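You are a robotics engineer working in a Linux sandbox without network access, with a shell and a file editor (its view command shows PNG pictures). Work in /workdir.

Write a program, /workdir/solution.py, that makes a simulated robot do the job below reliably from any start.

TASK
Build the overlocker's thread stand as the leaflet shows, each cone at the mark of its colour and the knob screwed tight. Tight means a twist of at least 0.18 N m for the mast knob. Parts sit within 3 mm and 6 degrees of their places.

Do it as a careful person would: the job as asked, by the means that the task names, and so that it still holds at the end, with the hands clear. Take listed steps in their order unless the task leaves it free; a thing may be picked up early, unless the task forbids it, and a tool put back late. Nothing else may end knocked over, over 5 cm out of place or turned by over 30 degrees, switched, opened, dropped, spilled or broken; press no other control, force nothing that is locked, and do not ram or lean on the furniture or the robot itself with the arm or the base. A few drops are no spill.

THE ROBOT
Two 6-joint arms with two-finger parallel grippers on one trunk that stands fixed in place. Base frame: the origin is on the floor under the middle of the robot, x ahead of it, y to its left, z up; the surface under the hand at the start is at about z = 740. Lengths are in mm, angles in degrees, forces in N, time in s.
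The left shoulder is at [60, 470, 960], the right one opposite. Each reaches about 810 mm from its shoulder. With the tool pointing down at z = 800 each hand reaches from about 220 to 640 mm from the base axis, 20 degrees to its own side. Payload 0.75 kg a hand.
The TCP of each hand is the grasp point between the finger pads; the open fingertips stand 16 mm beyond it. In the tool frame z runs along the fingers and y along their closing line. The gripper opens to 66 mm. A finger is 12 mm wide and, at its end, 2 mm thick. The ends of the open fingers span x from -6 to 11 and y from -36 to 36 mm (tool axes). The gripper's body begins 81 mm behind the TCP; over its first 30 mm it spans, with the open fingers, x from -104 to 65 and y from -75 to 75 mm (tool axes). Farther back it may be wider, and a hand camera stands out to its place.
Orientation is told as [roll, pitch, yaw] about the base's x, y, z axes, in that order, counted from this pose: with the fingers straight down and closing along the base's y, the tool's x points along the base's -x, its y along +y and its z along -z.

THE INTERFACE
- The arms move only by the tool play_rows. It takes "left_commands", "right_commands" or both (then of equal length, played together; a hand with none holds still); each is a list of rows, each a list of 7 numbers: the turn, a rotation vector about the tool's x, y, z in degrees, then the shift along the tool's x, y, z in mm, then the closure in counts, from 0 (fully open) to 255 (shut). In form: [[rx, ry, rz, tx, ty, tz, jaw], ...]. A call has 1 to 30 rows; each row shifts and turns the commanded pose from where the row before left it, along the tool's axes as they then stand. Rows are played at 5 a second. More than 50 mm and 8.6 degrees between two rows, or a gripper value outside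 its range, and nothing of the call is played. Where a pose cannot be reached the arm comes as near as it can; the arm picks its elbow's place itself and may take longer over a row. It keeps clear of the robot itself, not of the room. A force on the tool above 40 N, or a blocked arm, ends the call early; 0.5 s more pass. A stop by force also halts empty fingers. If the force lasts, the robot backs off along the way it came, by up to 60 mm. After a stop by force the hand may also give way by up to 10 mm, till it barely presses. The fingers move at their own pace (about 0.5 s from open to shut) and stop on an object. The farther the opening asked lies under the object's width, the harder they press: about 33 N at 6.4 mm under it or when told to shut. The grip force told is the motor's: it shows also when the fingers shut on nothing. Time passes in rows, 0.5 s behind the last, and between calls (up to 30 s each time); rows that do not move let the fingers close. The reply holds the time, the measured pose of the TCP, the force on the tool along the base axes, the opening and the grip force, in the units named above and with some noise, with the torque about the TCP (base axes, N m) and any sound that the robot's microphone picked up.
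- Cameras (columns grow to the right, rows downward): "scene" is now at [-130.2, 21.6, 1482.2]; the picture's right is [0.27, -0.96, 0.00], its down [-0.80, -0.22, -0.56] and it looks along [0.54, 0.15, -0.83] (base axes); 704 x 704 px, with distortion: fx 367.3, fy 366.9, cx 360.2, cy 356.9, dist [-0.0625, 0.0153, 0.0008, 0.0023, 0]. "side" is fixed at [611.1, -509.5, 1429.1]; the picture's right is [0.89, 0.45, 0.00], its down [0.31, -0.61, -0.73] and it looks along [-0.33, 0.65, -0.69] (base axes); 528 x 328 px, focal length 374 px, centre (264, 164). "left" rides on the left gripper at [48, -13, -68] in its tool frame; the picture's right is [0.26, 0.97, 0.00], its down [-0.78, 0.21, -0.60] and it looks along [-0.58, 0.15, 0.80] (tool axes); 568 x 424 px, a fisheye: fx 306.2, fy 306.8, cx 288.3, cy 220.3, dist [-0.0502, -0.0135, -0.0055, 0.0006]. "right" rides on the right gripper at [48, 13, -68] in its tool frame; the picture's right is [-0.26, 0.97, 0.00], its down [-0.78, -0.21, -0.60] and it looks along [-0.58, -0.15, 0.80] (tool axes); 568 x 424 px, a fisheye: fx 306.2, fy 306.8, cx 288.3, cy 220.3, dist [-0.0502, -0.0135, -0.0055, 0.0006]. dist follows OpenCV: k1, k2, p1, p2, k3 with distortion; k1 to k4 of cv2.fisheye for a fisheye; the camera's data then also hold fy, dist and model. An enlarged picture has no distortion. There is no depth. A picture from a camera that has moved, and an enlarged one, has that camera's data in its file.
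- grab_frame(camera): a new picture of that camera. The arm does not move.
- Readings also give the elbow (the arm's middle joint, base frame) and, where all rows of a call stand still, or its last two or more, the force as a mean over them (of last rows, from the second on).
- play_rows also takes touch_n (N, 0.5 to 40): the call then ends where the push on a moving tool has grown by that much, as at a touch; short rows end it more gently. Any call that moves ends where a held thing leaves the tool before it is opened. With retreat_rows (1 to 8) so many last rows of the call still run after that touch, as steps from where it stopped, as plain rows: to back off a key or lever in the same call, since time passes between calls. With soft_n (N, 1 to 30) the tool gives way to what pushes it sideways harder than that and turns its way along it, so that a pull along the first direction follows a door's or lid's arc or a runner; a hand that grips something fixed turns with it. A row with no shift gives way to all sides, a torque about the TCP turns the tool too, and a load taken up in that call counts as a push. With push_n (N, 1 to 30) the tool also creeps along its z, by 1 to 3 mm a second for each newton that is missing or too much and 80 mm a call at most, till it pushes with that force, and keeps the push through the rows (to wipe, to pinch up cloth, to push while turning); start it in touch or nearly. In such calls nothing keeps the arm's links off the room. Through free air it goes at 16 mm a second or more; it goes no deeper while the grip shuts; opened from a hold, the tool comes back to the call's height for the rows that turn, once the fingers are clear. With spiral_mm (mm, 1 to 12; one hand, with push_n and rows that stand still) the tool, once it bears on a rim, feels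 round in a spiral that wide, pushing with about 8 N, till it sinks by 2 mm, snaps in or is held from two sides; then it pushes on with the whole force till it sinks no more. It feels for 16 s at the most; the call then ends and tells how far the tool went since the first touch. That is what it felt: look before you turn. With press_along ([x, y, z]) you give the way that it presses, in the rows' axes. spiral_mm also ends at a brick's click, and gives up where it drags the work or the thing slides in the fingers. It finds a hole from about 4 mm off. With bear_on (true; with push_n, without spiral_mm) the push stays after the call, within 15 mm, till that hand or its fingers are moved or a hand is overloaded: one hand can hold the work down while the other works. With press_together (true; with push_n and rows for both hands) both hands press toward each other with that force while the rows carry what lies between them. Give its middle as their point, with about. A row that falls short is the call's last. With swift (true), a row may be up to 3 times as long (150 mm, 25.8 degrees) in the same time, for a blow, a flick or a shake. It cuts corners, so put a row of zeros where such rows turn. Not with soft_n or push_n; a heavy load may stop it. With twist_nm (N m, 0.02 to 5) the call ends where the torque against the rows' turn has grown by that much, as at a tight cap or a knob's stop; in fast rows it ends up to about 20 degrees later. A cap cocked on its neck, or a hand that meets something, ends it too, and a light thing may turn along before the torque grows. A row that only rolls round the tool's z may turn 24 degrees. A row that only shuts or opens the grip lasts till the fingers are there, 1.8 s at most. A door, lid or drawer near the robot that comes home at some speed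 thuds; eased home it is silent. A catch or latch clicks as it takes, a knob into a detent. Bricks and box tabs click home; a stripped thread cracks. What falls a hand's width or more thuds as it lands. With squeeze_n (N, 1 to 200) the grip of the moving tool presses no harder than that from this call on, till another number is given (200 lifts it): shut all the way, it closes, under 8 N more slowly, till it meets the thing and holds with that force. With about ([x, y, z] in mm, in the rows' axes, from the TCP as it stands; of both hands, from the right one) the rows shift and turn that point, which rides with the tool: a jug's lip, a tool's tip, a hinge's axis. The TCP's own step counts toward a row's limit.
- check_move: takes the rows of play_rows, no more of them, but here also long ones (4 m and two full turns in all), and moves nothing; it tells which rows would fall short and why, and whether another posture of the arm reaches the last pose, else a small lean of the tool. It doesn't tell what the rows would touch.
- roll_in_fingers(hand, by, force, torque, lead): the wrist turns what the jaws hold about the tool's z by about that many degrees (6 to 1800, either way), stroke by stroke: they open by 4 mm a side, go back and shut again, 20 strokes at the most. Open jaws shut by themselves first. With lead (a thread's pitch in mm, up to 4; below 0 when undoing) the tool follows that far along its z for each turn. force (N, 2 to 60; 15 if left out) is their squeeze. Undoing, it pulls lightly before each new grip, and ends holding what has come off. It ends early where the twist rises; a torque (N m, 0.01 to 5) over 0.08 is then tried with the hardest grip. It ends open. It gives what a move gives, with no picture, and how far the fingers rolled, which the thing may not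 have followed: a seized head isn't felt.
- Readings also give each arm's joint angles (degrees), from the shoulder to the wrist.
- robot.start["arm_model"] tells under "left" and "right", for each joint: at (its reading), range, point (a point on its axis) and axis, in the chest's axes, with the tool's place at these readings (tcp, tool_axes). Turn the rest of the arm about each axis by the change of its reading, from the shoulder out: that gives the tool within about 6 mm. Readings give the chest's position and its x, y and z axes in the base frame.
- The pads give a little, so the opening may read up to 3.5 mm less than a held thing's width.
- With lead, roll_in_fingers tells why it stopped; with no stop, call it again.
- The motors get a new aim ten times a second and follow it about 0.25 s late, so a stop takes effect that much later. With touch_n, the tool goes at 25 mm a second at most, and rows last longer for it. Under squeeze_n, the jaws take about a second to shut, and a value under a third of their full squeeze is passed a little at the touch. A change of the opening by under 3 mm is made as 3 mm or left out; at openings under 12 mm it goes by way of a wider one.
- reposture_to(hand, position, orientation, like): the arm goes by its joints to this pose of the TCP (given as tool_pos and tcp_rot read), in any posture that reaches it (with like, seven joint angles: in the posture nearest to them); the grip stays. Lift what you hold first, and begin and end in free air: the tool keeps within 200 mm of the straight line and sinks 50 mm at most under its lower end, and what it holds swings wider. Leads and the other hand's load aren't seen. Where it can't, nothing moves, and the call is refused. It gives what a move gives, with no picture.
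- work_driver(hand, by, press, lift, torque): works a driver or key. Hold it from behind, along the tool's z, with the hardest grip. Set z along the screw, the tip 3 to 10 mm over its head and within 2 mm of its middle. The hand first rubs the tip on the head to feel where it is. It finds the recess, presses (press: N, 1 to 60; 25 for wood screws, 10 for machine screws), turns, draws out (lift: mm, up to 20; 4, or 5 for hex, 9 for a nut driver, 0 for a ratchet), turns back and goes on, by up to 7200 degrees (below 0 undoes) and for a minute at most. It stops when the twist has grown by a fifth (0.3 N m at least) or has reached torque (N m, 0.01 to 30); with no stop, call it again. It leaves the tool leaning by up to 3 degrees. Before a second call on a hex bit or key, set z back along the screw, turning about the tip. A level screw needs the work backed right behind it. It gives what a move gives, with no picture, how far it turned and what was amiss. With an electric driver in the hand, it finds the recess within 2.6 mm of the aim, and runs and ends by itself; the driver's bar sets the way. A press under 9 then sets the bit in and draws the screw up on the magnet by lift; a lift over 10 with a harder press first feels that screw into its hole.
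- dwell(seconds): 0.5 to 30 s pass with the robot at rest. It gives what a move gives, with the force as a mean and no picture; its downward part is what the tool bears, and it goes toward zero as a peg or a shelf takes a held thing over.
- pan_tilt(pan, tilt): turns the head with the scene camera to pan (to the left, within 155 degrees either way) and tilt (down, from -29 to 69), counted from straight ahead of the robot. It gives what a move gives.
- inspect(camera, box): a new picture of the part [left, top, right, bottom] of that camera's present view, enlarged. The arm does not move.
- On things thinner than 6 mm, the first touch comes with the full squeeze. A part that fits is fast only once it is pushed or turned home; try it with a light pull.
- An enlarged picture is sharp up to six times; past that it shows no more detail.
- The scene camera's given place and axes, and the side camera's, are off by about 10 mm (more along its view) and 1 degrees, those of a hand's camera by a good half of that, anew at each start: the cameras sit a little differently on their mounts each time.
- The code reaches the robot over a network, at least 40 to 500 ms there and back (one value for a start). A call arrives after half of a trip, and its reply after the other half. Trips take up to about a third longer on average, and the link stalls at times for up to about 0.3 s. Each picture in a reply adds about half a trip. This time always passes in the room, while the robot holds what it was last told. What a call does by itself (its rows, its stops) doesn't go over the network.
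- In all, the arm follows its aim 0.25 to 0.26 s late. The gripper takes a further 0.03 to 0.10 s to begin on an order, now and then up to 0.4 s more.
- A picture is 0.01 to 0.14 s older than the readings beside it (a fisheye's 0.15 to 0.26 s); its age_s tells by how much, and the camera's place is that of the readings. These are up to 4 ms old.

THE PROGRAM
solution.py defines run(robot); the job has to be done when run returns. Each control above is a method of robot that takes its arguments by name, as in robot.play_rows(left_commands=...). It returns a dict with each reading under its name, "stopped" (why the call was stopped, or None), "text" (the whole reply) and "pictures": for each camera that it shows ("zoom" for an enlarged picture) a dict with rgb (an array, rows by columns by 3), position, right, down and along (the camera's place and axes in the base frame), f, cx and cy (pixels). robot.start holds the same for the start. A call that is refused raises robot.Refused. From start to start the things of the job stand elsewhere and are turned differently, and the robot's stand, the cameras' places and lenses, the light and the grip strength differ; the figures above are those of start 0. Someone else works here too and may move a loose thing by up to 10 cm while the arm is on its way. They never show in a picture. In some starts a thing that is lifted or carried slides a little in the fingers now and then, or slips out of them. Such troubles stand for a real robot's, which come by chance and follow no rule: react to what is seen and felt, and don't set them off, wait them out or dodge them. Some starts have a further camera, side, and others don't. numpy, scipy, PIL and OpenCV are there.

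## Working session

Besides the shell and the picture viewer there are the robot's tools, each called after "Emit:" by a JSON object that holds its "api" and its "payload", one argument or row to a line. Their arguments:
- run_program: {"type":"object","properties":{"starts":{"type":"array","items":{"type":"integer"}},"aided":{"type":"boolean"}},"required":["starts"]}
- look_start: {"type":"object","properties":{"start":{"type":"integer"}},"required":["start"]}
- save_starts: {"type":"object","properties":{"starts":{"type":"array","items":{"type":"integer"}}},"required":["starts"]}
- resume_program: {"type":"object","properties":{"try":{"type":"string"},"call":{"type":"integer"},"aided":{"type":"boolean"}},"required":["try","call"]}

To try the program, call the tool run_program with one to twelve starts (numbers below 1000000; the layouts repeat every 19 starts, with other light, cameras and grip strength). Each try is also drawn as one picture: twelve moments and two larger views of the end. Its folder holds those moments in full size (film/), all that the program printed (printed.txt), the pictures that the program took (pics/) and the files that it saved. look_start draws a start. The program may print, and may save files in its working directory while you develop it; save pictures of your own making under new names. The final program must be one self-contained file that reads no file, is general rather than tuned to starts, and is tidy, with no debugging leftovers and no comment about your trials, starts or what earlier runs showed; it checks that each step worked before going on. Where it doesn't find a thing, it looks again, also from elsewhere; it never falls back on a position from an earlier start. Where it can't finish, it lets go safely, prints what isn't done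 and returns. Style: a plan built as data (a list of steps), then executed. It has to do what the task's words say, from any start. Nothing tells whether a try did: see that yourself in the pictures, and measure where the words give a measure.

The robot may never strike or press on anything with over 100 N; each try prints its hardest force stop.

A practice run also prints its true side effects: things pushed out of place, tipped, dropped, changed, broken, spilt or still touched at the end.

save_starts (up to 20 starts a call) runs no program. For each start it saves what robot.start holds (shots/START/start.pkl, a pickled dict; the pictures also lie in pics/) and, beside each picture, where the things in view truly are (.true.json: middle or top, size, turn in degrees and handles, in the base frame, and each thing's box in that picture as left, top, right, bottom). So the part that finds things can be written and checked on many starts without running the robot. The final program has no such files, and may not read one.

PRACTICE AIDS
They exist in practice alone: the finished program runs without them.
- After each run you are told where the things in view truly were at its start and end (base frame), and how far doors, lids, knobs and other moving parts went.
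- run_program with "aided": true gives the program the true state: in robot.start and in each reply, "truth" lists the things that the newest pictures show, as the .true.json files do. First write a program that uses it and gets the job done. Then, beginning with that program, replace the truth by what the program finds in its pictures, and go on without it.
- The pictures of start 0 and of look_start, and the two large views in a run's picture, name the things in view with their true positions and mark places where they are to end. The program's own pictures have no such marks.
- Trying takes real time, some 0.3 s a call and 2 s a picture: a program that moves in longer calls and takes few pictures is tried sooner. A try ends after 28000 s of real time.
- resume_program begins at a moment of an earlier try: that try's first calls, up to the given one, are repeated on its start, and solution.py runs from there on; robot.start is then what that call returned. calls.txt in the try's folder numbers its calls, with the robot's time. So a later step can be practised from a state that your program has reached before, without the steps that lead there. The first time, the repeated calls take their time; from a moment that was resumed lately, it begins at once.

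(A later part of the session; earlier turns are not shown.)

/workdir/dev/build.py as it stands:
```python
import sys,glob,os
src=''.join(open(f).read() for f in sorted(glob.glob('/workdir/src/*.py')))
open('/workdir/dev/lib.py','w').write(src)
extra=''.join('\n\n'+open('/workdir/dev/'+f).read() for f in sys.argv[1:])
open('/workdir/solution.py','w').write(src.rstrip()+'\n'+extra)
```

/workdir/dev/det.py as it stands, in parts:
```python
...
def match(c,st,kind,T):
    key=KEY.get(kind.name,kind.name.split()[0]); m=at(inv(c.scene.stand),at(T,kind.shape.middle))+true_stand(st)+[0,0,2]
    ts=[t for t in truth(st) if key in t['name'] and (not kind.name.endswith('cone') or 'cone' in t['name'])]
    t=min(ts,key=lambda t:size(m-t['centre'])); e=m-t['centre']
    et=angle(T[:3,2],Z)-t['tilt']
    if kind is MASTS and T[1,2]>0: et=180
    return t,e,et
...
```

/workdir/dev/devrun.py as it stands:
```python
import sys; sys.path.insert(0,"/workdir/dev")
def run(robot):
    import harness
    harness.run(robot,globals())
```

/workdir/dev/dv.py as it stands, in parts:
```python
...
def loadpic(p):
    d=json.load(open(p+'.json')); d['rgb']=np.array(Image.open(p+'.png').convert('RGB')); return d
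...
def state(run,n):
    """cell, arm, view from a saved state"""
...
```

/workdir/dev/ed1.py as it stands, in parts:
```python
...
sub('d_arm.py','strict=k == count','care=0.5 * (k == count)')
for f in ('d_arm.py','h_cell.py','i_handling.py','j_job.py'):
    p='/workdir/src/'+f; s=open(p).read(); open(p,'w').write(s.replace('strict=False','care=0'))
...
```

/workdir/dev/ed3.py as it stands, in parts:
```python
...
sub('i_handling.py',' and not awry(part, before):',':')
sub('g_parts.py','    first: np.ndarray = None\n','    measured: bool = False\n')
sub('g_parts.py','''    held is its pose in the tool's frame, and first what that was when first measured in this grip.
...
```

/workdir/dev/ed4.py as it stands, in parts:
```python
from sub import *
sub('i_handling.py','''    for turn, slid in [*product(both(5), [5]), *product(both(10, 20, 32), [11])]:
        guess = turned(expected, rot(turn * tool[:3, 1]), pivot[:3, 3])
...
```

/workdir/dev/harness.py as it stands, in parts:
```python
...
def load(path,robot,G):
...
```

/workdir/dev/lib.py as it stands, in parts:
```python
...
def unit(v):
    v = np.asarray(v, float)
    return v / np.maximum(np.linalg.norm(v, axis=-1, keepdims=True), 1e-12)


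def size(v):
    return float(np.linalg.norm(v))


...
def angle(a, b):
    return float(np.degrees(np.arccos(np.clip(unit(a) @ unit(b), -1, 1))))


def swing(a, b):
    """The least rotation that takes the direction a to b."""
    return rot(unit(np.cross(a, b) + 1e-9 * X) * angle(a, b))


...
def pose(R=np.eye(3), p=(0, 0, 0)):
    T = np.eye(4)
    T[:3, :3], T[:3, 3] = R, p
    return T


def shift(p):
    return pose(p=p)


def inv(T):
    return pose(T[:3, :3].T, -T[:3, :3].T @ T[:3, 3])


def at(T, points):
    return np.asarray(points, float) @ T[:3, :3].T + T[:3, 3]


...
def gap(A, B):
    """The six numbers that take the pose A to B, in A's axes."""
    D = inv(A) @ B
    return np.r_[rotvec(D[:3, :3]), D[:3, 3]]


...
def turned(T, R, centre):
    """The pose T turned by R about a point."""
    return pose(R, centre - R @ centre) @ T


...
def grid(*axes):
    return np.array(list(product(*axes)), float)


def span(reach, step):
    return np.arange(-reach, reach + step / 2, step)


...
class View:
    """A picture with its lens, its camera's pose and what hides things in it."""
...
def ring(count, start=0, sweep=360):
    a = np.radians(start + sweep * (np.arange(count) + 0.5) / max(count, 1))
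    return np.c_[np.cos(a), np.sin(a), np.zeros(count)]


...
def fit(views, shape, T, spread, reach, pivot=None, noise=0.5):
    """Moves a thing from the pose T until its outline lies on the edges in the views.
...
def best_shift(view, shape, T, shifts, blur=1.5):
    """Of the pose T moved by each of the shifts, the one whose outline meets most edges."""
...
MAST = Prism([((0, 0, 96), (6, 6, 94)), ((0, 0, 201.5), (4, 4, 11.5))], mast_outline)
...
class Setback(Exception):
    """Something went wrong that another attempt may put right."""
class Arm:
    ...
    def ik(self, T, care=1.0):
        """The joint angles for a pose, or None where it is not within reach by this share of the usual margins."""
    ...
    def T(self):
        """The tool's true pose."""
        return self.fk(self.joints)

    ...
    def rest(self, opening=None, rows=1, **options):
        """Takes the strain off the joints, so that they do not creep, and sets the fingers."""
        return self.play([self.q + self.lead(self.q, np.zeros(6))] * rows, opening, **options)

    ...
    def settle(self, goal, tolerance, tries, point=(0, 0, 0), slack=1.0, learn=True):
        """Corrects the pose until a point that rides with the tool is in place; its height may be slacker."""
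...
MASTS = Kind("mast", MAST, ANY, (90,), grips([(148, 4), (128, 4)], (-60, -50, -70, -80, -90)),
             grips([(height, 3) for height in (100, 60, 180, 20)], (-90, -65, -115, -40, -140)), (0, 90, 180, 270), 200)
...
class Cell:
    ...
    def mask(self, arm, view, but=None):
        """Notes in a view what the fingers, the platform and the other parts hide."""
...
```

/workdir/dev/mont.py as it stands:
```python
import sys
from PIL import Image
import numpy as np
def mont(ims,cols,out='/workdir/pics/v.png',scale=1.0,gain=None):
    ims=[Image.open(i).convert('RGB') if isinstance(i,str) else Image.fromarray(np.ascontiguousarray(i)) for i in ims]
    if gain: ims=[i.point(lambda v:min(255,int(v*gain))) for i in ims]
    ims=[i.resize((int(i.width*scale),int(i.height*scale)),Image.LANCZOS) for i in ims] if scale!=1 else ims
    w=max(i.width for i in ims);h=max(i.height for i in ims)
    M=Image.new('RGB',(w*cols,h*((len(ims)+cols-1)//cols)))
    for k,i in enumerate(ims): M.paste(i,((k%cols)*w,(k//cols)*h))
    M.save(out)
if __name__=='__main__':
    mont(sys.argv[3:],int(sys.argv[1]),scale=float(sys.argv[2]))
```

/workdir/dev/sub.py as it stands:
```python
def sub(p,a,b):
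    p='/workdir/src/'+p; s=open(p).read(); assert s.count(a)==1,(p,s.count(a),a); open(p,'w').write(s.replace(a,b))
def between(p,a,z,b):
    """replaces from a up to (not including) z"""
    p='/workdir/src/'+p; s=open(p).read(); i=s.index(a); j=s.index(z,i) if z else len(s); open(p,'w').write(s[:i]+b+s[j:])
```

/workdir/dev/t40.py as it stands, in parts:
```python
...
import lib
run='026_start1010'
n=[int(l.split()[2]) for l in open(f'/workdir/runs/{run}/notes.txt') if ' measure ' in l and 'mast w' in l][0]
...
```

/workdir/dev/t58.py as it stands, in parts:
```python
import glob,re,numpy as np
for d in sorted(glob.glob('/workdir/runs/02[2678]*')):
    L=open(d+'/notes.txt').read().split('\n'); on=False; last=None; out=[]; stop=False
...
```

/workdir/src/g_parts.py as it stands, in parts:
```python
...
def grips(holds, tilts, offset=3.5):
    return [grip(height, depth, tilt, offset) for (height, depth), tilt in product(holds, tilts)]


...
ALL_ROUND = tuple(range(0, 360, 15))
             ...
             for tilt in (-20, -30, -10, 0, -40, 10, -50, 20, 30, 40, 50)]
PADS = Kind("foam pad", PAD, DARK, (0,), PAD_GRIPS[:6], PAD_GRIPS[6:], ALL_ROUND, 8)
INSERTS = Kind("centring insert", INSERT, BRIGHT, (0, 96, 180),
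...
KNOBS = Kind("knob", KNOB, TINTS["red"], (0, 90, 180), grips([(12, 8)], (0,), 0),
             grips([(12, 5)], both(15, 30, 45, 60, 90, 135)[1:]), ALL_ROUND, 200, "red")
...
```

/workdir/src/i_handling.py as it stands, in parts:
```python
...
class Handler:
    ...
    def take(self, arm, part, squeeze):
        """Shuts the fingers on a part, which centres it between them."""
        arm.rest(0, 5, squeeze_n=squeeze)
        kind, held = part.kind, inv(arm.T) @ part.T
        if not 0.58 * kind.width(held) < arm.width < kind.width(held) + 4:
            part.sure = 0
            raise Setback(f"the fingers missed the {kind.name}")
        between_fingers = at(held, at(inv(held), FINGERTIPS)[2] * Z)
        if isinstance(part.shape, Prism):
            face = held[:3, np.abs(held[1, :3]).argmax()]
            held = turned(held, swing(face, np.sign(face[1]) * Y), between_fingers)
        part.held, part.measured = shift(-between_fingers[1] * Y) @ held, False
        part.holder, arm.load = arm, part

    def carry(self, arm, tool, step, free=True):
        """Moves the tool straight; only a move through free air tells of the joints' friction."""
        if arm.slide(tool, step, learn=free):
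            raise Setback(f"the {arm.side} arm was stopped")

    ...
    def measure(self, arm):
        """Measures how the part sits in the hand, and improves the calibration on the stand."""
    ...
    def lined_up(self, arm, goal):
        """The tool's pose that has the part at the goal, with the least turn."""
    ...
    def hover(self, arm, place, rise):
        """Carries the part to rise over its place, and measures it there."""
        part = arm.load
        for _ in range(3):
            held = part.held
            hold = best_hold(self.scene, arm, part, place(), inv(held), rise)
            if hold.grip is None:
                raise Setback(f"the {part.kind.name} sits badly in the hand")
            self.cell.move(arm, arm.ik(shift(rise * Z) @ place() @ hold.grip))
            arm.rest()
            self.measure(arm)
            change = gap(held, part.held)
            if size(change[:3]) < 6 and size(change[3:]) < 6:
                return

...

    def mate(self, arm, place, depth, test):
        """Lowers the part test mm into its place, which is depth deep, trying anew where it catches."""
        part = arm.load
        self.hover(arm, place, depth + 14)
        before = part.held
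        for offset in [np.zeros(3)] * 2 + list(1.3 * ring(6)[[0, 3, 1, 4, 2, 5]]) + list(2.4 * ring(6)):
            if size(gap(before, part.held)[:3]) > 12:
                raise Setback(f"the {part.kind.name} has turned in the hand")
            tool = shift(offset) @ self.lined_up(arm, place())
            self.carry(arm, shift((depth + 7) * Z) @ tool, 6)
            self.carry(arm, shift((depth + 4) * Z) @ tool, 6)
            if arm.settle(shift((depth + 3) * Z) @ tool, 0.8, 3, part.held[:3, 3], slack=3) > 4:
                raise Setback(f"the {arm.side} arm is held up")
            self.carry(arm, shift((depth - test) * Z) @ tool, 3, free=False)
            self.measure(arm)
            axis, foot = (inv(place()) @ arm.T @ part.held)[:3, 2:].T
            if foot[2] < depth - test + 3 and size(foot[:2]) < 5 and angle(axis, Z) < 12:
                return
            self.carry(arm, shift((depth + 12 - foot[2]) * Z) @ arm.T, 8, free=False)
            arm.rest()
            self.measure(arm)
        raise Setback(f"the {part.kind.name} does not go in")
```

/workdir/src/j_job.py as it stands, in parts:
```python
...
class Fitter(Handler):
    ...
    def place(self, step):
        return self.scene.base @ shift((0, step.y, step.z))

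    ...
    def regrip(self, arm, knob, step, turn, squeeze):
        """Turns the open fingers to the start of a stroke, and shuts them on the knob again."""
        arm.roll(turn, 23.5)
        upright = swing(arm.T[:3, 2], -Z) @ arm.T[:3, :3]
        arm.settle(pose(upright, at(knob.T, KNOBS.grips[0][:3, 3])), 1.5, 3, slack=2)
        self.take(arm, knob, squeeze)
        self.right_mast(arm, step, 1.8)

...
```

```bash
cd /workdir/dev; grep -h "picked True foam" ../runs/027*/notes.txt | awk '{print $7,$9}' | sort -n | tr '\n' ';' | cut -c1-700; echo; grep -h "picked True foam" ../runs/028*/notes.txt | awk '{print $7,$9}' | sort -n | tr '\n' ';' | cut -c1-500; cat > ed5.py <<'EOF'
from sub import *
between('i_handling.py','    def mate(self, arm, place, depth, test):',None,'''    def mate(self, arm, place, depth, test):
        """Lowers the part test mm into its place, which is depth deep, trying anew where it catches."""
        part = arm.load
        self.hover(arm, place, depth + 14)
        before = part.held
        for offset in [np.zeros(3)] * 2 + list(1.3 * ring(6)[[0, 3, 1, 4, 2, 5]]) + list(2.4 * ring(6)):
            if size(gap(before, part.held)[:3]) > 12:
                raise Setback(f"the {part.kind.name} has turned in the hand")
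            tool = shift(offset) @ self.lined_up(arm, place())
            self.carry(arm, shift((depth + 7) * Z) @ tool, 6)
            self.carry(arm, shift((depth + 4) * Z) @ tool, 6)
            if arm.settle(shift((depth + 3) * Z) @ tool, 0.8, 3, part.held[:3, 3], slack=3) > 4:
                raise Setback(f"the {arm.side} arm is held up")
            axis, foot = self.push(arm, shift((depth - test) * Z) @ tool, place)
            if part.kind is PADS and depth - 5 < foot[2] < depth - 2.7 and size(foot[:2]) < 2:
                axis, foot = self.push(arm, shift((depth - test - 6) * Z) @ tool, place)
            if foot[2] < depth - test + 3 and size(foot[:2]) < 5 and angle(axis, Z) < 12:
                return
            self.carry(arm, shift((depth + 12 - foot[2]) * Z) @ arm.T, 8, free=False)
            arm.rest()
            self.measure(arm)
        raise Setback(f"the {part.kind.name} does not go in")

    def push(self, arm, tool, place):
        """Moves the tool slowly against whatever resists; gives the part's axis and foot, seen from its place."""
        self.carry(arm, tool, 3, free=False)
        self.measure(arm)
        return (inv(place()) @ arm.T @ arm.load.held)[:3, 2:].T

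''')
sub('g_parts.py','PAD_GRIPS[6:], ALL_ROUND, 8)','PAD_GRIPS[6:], ALL_ROUND, 10)')
sub('i_handling.py','arm.rest(0, 5, squeeze_n=squeeze)','arm.rest(0, 7, squeeze_n=squeeze)')
sub('j_job.py','''        arm.settle(pose(upright, at(knob.T, KNOBS.grips[0][:3, 3])), 1.5, 3, slack=2)
''','''        for _ in range(3):
            if arm.settle(pose(upright, at(knob.T, KNOBS.grips[0][:3, 3])), 1.5, 3, slack=2) < 3:
                break
''')
EOF
python3 ed5.py; python3 build.py; grep -n "sight .* mast" ../runs/027_start179/notes.txt; ls ../runs/025_start1010/pics | tail -n +20 | tr '\n' ' ' | sed 's/_left.json//g; s/[0-9]*_left.png//g' | cut -c1-900
```

```text
44.00 8.80;46.10 6.20;46.10 7.30;46.20 8.20;46.40 6.50;46.40 6.90;46.40 7.60;46.90 6.50;47.00 9.40;47.30 6.80;47.30 7.30;47.30 7.50;47.40 7.30;47.50 6.50;47.70 5.90;47.90 5.70;47.90 6.10;47.90 7.60;48.00 7.10;48.10 6.30;48.30 5.10;48.30 5.70;48.30 6.10;48.30 6.30;48.30 6.90;48.30 7.20;48.30 9.70;48.40 4.80;48.40 5.40;48.40 6.00;48.40 8.70;48.50 6.30;48.60 5.00;48.60 5.30;48.60 5.50;48.60 5.50;48.60 6.40;48.60 6.60;48.80 5.50;48.80 8.30;49.00 4.90;49.00 5.20;49.00 5.70;49.00 5.70;49.00 5.90;49.00 6.60;49.00 7.00;49.10 5.30;49.10 6.30;49.10 6.70;49.10 7.30;49.30 4.00;49.30 5.90;49.40 5.50;49.40 6.50;49.50 5.30;49.50 6.50;49.50 6.70;49.60 6.50;49.70 4.80;49.80 5.90;49.90 3.70;50.40 6.10;50.40 6

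47.60 4.60;47.60 6.20;48.20 5.10;48.30 4.20;48.30 5.20;48.40 4.80;48.60 5.10;48.70 4.70;49.00 5.10;49.00 5.40;49.10 4.70;49.10 6.20;49.30 6.00;49.50 3.20;49.50 4.90;49.60 4.80;49.60 4.90;49.60 5.40;49.70 5.20;49.70 7.90;49.80 4.20;50.20 4.50;50.20 4.90;50.30 3.50;50.30 5.50;50.40 3.50;50.80 5.70;51.00 5.30;51.40 3.00;52.40 3.80;
336:765 sight 94 mast 0.77/83 [ 1.1 -0.1 -1.3  0.4  1.  -1.2]
 027  031  036_right.json 036_right.png 037_right.json 037_right.png 040_right.json 040_right.png 041_right.json 041_right.png 045_right.json 045_right.png 050  054  058  062  066  070  073  077  081  084  088  091  095  105  110  117  122  134  138  141  147  150  156  164  169  179  183  191  195  206  210  218  221  231  235  243  246  255  260  267  271  281  285  293  296  308  314  321  325  335  339  347  350  359  367  374  377  392  403  411  422  427  433  436  448  453  460  463  466  470  480  487  490  497  500  505  508  514  517  522  525  530  538  542  545  554  558  562  567  573  577  581  584  588  592  596  599  602  605  608  612  615  619  622  625  629  632  635  639_right.json 639_right.png 642_right.json 642_right.png 646  650  653  656  659  662  665  668  673  677_right.json 677_right.png 680_right.json 680_right.png 684  687  690  693  696  699  703  706  709
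```

```bash
cd /workdir/dev; cat > t59.py <<'EOF'
from dv import *
import re
def go(c,a,v,name):
    part=[p for p in c.scene.parts if p.kind is MASTS][0]; T=c.scene.stand; c.mask(a,v,part)
    s=fit([v],MAST.outline,T,(2,2,3,2,2,3),10,noise=0.7)
    top=T@shift(195*Z); R=[]
    for sh in (best_shift(v,MAST.outline,T,grid(span(8,1),span(8,1),(0,)),2.5),):
        g=turned(T,swing(Z,unit(at(sh.T,195*Z)-T[:3,3])),T[:3,3]); R.append(fit([v],MAST.outline,g,(2,2,3,2,2,3),10,noise=0.7))
    far=best_shift(v,MAST.outline,T,grid(span(26,1),span(26,1),(0,)),2.5); R.append(fit([v],MAST.outline,far.T,(2,2,3,2,2,3),10,noise=0.7))
    print(name,'eye',at(inv(T),v.eye).round(),*[f'| {x.score:.2f}/{x.count} {gap(T,x.T).round(1)}' for x in (s,*R)])
for d in sorted(glob.glob('/workdir/runs/02[2678]*')):
    run=d.split('/')[-1]
    for l in open(d+'/notes.txt'):
        m=re.match(r'\d+ sight (\d+) mast (\S+)',l)
        if m: go(*state(run,int(m[1])),run[:3]+' '+run[9:]+' '+m[2])
n=[int(l.split()[2]) for l in open('/workdir/runs/026_start1010/notes.txt') if ' sight ' in l and ' mast ' in l][0]
c,a,v=state('026_start1010',n)
pic=loadpic('/workdir/runs/025_start1010/pics/538_left'); a.q=a.ik(View(pic).told@inv(a.told_mount),care=0); go(c,a,View(pic,a.correction),'1010 bad')
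EOF
python3 t59.py | sed 's/  */ /g; s/\[ /[/g'
```

```text
022 115 0.85/105 eye [-106. 6. 267.] | 0.88/103 [0.1 0.2 0.8 -0.1 0.4 -0.2] | 0.87/103 [0.1 0.1 0.7 -0.1 0.4 -0. ] | 0.85/103 [0.2 1.4 0.5 -4. 0.5 -0.5]
022 116 0.78/105 eye [-101. 16. 265.] | 0.87/103 [0. -0. -0.2 0.1 0.1 -0.6] | 0.87/103 [0. -0.1 -0.4 0.1 0.2 -0.3] | 0.82/103 [0.3 1.5 -0.9 -4.7 0.8 -1. ]
022 124 0.00/0 eye [-118. 13. 240.] | 0.93/98 [-0. 0.2 -1.4 0.6 -0.2 -0.9] | 0.93/98 [-0. 0.1 -1.5 0.6 -0.2 -0.8] | 0.85/98 [0. 0.8 -1.7 -1.5 -0. -0.9]
022 124 0.80/100 eye [-30. 5. 353.] | 0.91/93 [-0.1 -0.6 -1.9 1.5 -0.3 1.5] | 0.94/93 [-0.1 -0.6 -1.8 1.5 -0.3 1.5] | 0.91/93 [-0.1 -0.6 -1.9 1.5 -0.3 1.5]
022 125 0.80/89 eye [-102. 17. 263.] | 0.84/87 [-0. -0.3 -0.9 -0.1 0.2 -0.5] | 0.86/87 [-0. -0.4 -1. 0. 0.2 -0.3] | 0.84/87 [0. -0.1 -0.7 -1. 0.5 -0.2]
022 126 0.91/85 eye [-112. 15. 257.] | 0.95/82 [0. 0.5 -2.2 0.3 -0. -1.1] | 0.95/82 [0. 0.3 -2.2 0.4 -0. -0.9] | 0.94/82 [0.1 1. -2.2 -2. 0.5 -0.9]
022 129 0.85/100 eye [-110. 7. 254.] | 0.89/97 [0.2 -0.5 0.7 0.1 1.5 -0.8] | 0.89/92 [0.2 -0.8 -0.2 0. 1.5 -0.1] | 0.87/92 [0.3 1.2 0.3 -5.6 2. -0.8]
022 130 0.78/86 eye [-99. 15. 257.] | 0.89/84 [-0. -0.3 -1.1 0.4 0.2 -0.9] | 0.89/84 [-0.1 -0.4 -1.2 0.4 0.1 -0.8] | 0.87/83 [0.1 0.6 -1.3 -2.6 0.6 -1.1]
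022 131 0.89/105 eye [-98. 9. 261.] | 0.92/103 [0. 0.5 -0.2 -0.2 0.6 -0.1] | 0.94/103 [0. 0.5 -0.3 -0.1 0.6 0. ] | 0.95/103 [0.1 1.1 -0.2 -1.7 0.9 -0.3]
022 132 0.90/105 eye [-104. 13. 263.] | 0.95/103 [0.1 0.3 -1. -0.6 0.4 -1. ] | 0.95/103 [0.1 0.3 -1.1 -0.6 0.4 -0.9] | 0.94/103 [0.2 1.4 -1.4 -4. 0.8 -1.2]
022 136 0.93/83 eye [-107. 12. 257.] | 0.98/81 [-0. 0.1 -1.1 0.1 -0.5 -0.8] | 0.98/81 [-0. 0.1 -1.1 0.2 -0.5 -0.7] | 0.98/81 [-0. 0.2 -1.3 -0.4 -0.5 -0.7]
022 139 0.91/87 eye [-107. 22. 259.] | 0.99/93 [0.1 -0.3 0.1 -0.6 0.2 0. ] | 0.98/93 [0.1 -0.5 -0.1 -0.4 0.1 0.1] | 0.93/84 [0.4 0.7 0.3 -3.4 0.8 -0.4]
022 147 0.78/85 eye [-116. 18. 268.] | 0.94/82 [0.1 -0.2 -0.9 0.1 0.2 -0.7] | 0.93/82 [0.1 -0.4 -0.8 0.2 0.4 -0.3] | 0.88/82 [0.3 0.8 -0.5 -3.9 1.2 -0.3]
026 1010 0.85/86 eye [-114. 12. 268.] | 0.92/84 [-0.1 0. -0.9 0.3 -0.7 -0.4] | 0.92/84 [-0.1 -0.1 -1. 0.3 -0.8 -0.3] | 0.92/84 [-0. 0.5 -1.4 -1.5 -0.6 -0.4]
026 174 0.90/105 eye [-109. 1. 252.] | 0.92/98 [0.1 0.1 0.3 -0.3 -0.1 0.1] | 0.92/98 [0.1 0.1 0.4 -0.3 -0. 0.1] | 0.92/98 [0.1 0.1 0.1 -0.4 -0.2 0.1]
027 175 0.86/99 eye [-156. 13. 191.] | 0.85/96 [-0. 0. -0. -0.3 0.3 0.3] | 0.86/96 [-0. 0. -0. -0.3 0.3 0.3] | 0.93/97 [-0.3 -2.1 5.1 19.8 -1.5 1.4]
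027 176 0.77/86 eye [-110. 14. 263.] | 0.95/84 [0. -0.2 -1.1 -0.5 -0.6 -0.5] | 0.89/84 [-0. -0.5 -1.1 0.1 -0.7 -0.1] | 0.88/83 [0.2 1.2 -1.4 -5.1 -0.1 -0.6]
027 178 0.89/73 eye [-116. 19. 261.] | 0.89/71 [-0.2 0. -2. 0.2 -0.4 -0.8] | 0.90/71 [-0.3 -0.3 -1.8 0.5 -0.3 -0.3] | 0.87/71 [0. 0.9 -1.3 -3.5 0.7 -0.5]
027 179 0.77/83 eye [-102. 18. 265.] | 0.72/79 [0.3 -0.6 0.5 0.1 0.1 -0.4] | 0.85/78 [1.5 -0.2 -0.5 0.8 1.4 -1.9] | 0.76/82 [-0.3 0. 1.2 -0.7 -4.8 -1.6]
027 180 0.87/95 eye [-116. 9. 237.] | 0.88/93 [0.1 0.3 -0.4 -0.3 -0. -0.1] | 0.89/93 [0.1 0.4 -0.4 -0.3 -0. -0.1] | 0.88/93 [0.1 0.3 -0.4 -0.3 -0. -0.1]
027 181 0.00/0 eye [-123. 11. 244.] | 0.85/103 [0.2 0.4 -1.1 -0.2 0.4 -0.1] | 0.86/103 [0.2 0.3 -1.2 -0.1 0.4 -0. ] | 0.87/103 [0.2 0.7 -1.5 -1.5 0.5 0. ]
027 181 0.92/100 eye [-26. 7. 347.] | 0.97/98 [0. 0.7 -1. -2.5 0.2 -0.2] | 0.97/98 [0. 0.7 -1. -2.4 0.2 -0.2] | 0.94/98 [0. 0.7 -1.1 -2.6 0.2 -0.1]
027 182 0.84/97 eye [-107. 13. 263.] | 0.91/93 [0. -0.1 -1.4 -0. -0.6 -1.2] | 0.92/93 [0. -0.2 -1.5 -0.1 -0.6 -1.1] | 0.88/94 [0.2 1.2 -1.6 -4.3 -0.2 -1.5]
027 183 0.94/93 eye [-101. 8. 249.] | 0.97/89 [0.1 0.3 0.8 -0.1 0.1 -0.3] | 0.97/89 [0.1 0.3 0.9 -0.1 0.1 -0.4] | 0.94/89 [-0. -0.7 0.9 2.9 -0.1 -0. ]
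027 184 0.91/95 eye [-103. 14. 266.] | 0.94/95 [0. 0. -0.7 0.1 0.3 -0.4] | 0.91/96 [0. -0.2 -0.4 0.2 0.3 -0.1] | 0.92/92 [0.3 1.7 -0.9 -5. 1.2 -0.9]
027 185 0.89/105 eye [-130. 7. 241.] | 0.89/103 [0.2 0.2 -0.3 0.1 0.2 -0.6] | 0.88/103 [0.2 0.1 -0.4 0. 0.2 -0.5] | 0.89/103 [0.2 0.3 -0.4 -0.5 0.3 -0.5]
027 186 0.92/71 eye [-110. 23. 267.] | 0.96/69 [0. -0.4 0.2 0.1 0.4 0.1] | 0.96/69 [0. -0.5 0.2 0.1 0.4 0.2] | 0.96/69 [0.1 -0.2 0.1 -0.9 0.8 0.1]
028 176 0.81/88 eye [-104. 13. 268.] | 0.92/86 [0.1 -0.3 -0.3 -0.3 -0. 0.2] | 0.92/86 [0.1 -0.4 -0.3 -0.2 0. 0.2] | 0.97/86 [-0. -0.1 -0.9 -0.8 -0.5 0.1]
028 177 0.00/0 eye [-152. 13. 186.] | 0.91/102 [0.3 0.1 -1.8 -1.1 -0. 0.5] | 0.91/102 [0.3 0.2 -1.7 -1.2 -0. 0.5] | 0.97/92 [0. -2.4 3.3 19.6 -2. 2.1]
028 177 0.89/100 eye [-13. -26. 348.] | 0.88/98 [0.6 -0.9 1.2 2.1 1. 1.8] | 0.89/98 [0.6 -0.9 1.3 2.1 1. 1.8] | 0.66/93 [0. 0. -2.2 -7.5 15. 0.1]
028 177 0.85/100 eye [24. -12. 349.] | 0.78/98 [0.3 0.1 -0.1 -1.1 0.6 0.6] | 0.79/98 [0.3 0.1 -0.1 -1.1 0.6 0.8] | 0.80/98 [0.2 0.2 -0.2 -1.2 0.3 0.7]
028 179 0.76/91 eye [-104. 19. 264.] | 0.88/91 [-0. -0.1 -0.2 -0.3 0.7 0.5] | 0.89/90 [-0. -0.2 -0.2 -0.2 0.7 0.5] | 0.85/89 [-0. -0.2 -0.2 -0.2 0.7 0.5]
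028 180 0.92/96 eye [-119. 7. 240.] | 0.94/93 [0.1 0.3 0.7 -0.2 0.4 -0.2] | 0.92/93 [0.1 0.3 0.7 -0.2 0.4 -0.2] | 0.94/94 [0.1 -0.1 0.9 1.2 0.4 -0.2]
028 181 0.00/0 eye [-127. 12. 243.] | 0.89/93 [0.1 0.3 -1.5 0.3 0.3 -0. ] | 0.89/92 [0.1 0.2 -1.6 0.4 0.3 0.1] | 0.93/89 [0.2 0.8 -1.9 -1.8 0.6 0.1]
028 181 0.71/100 eye [-29. 8. 346.] | 0.85/98 [-0. 0.6 -1.2 -2. 0.1 -0.4] | 0.78/98 [0.1 1.1 -0.1 -2.3 0. 0.4] | 0.81/98 [-0.1 -0.6 -0.2 2.2 -0.4 0.4]
028 184 0.94/81 eye [-14. -89. 279.] | 0.87/79 [0. 0.3 0.6 -0.4 0. 0.6] | 0.87/79 [-0. 0.3 0.7 -0.4 -0.2 0.5] | 0.91/79 [0.6 0.1 0.9 0.1 1.8 0.8]
1010 bad eye [-128. 6. 262.] | 0.88/103 [1.1 1.1 2. -0.4 1.8 0.4] | 0.88/103 [1.2 1.3 1.9 -0.6 1.8 0.1] | 0.86/103 [1.1 0.8 2.1 0.6 1.6 0.3]
```

```bash
cd /workdir/dev; python3 build.py devrun.py
```

```text
(no output)
```

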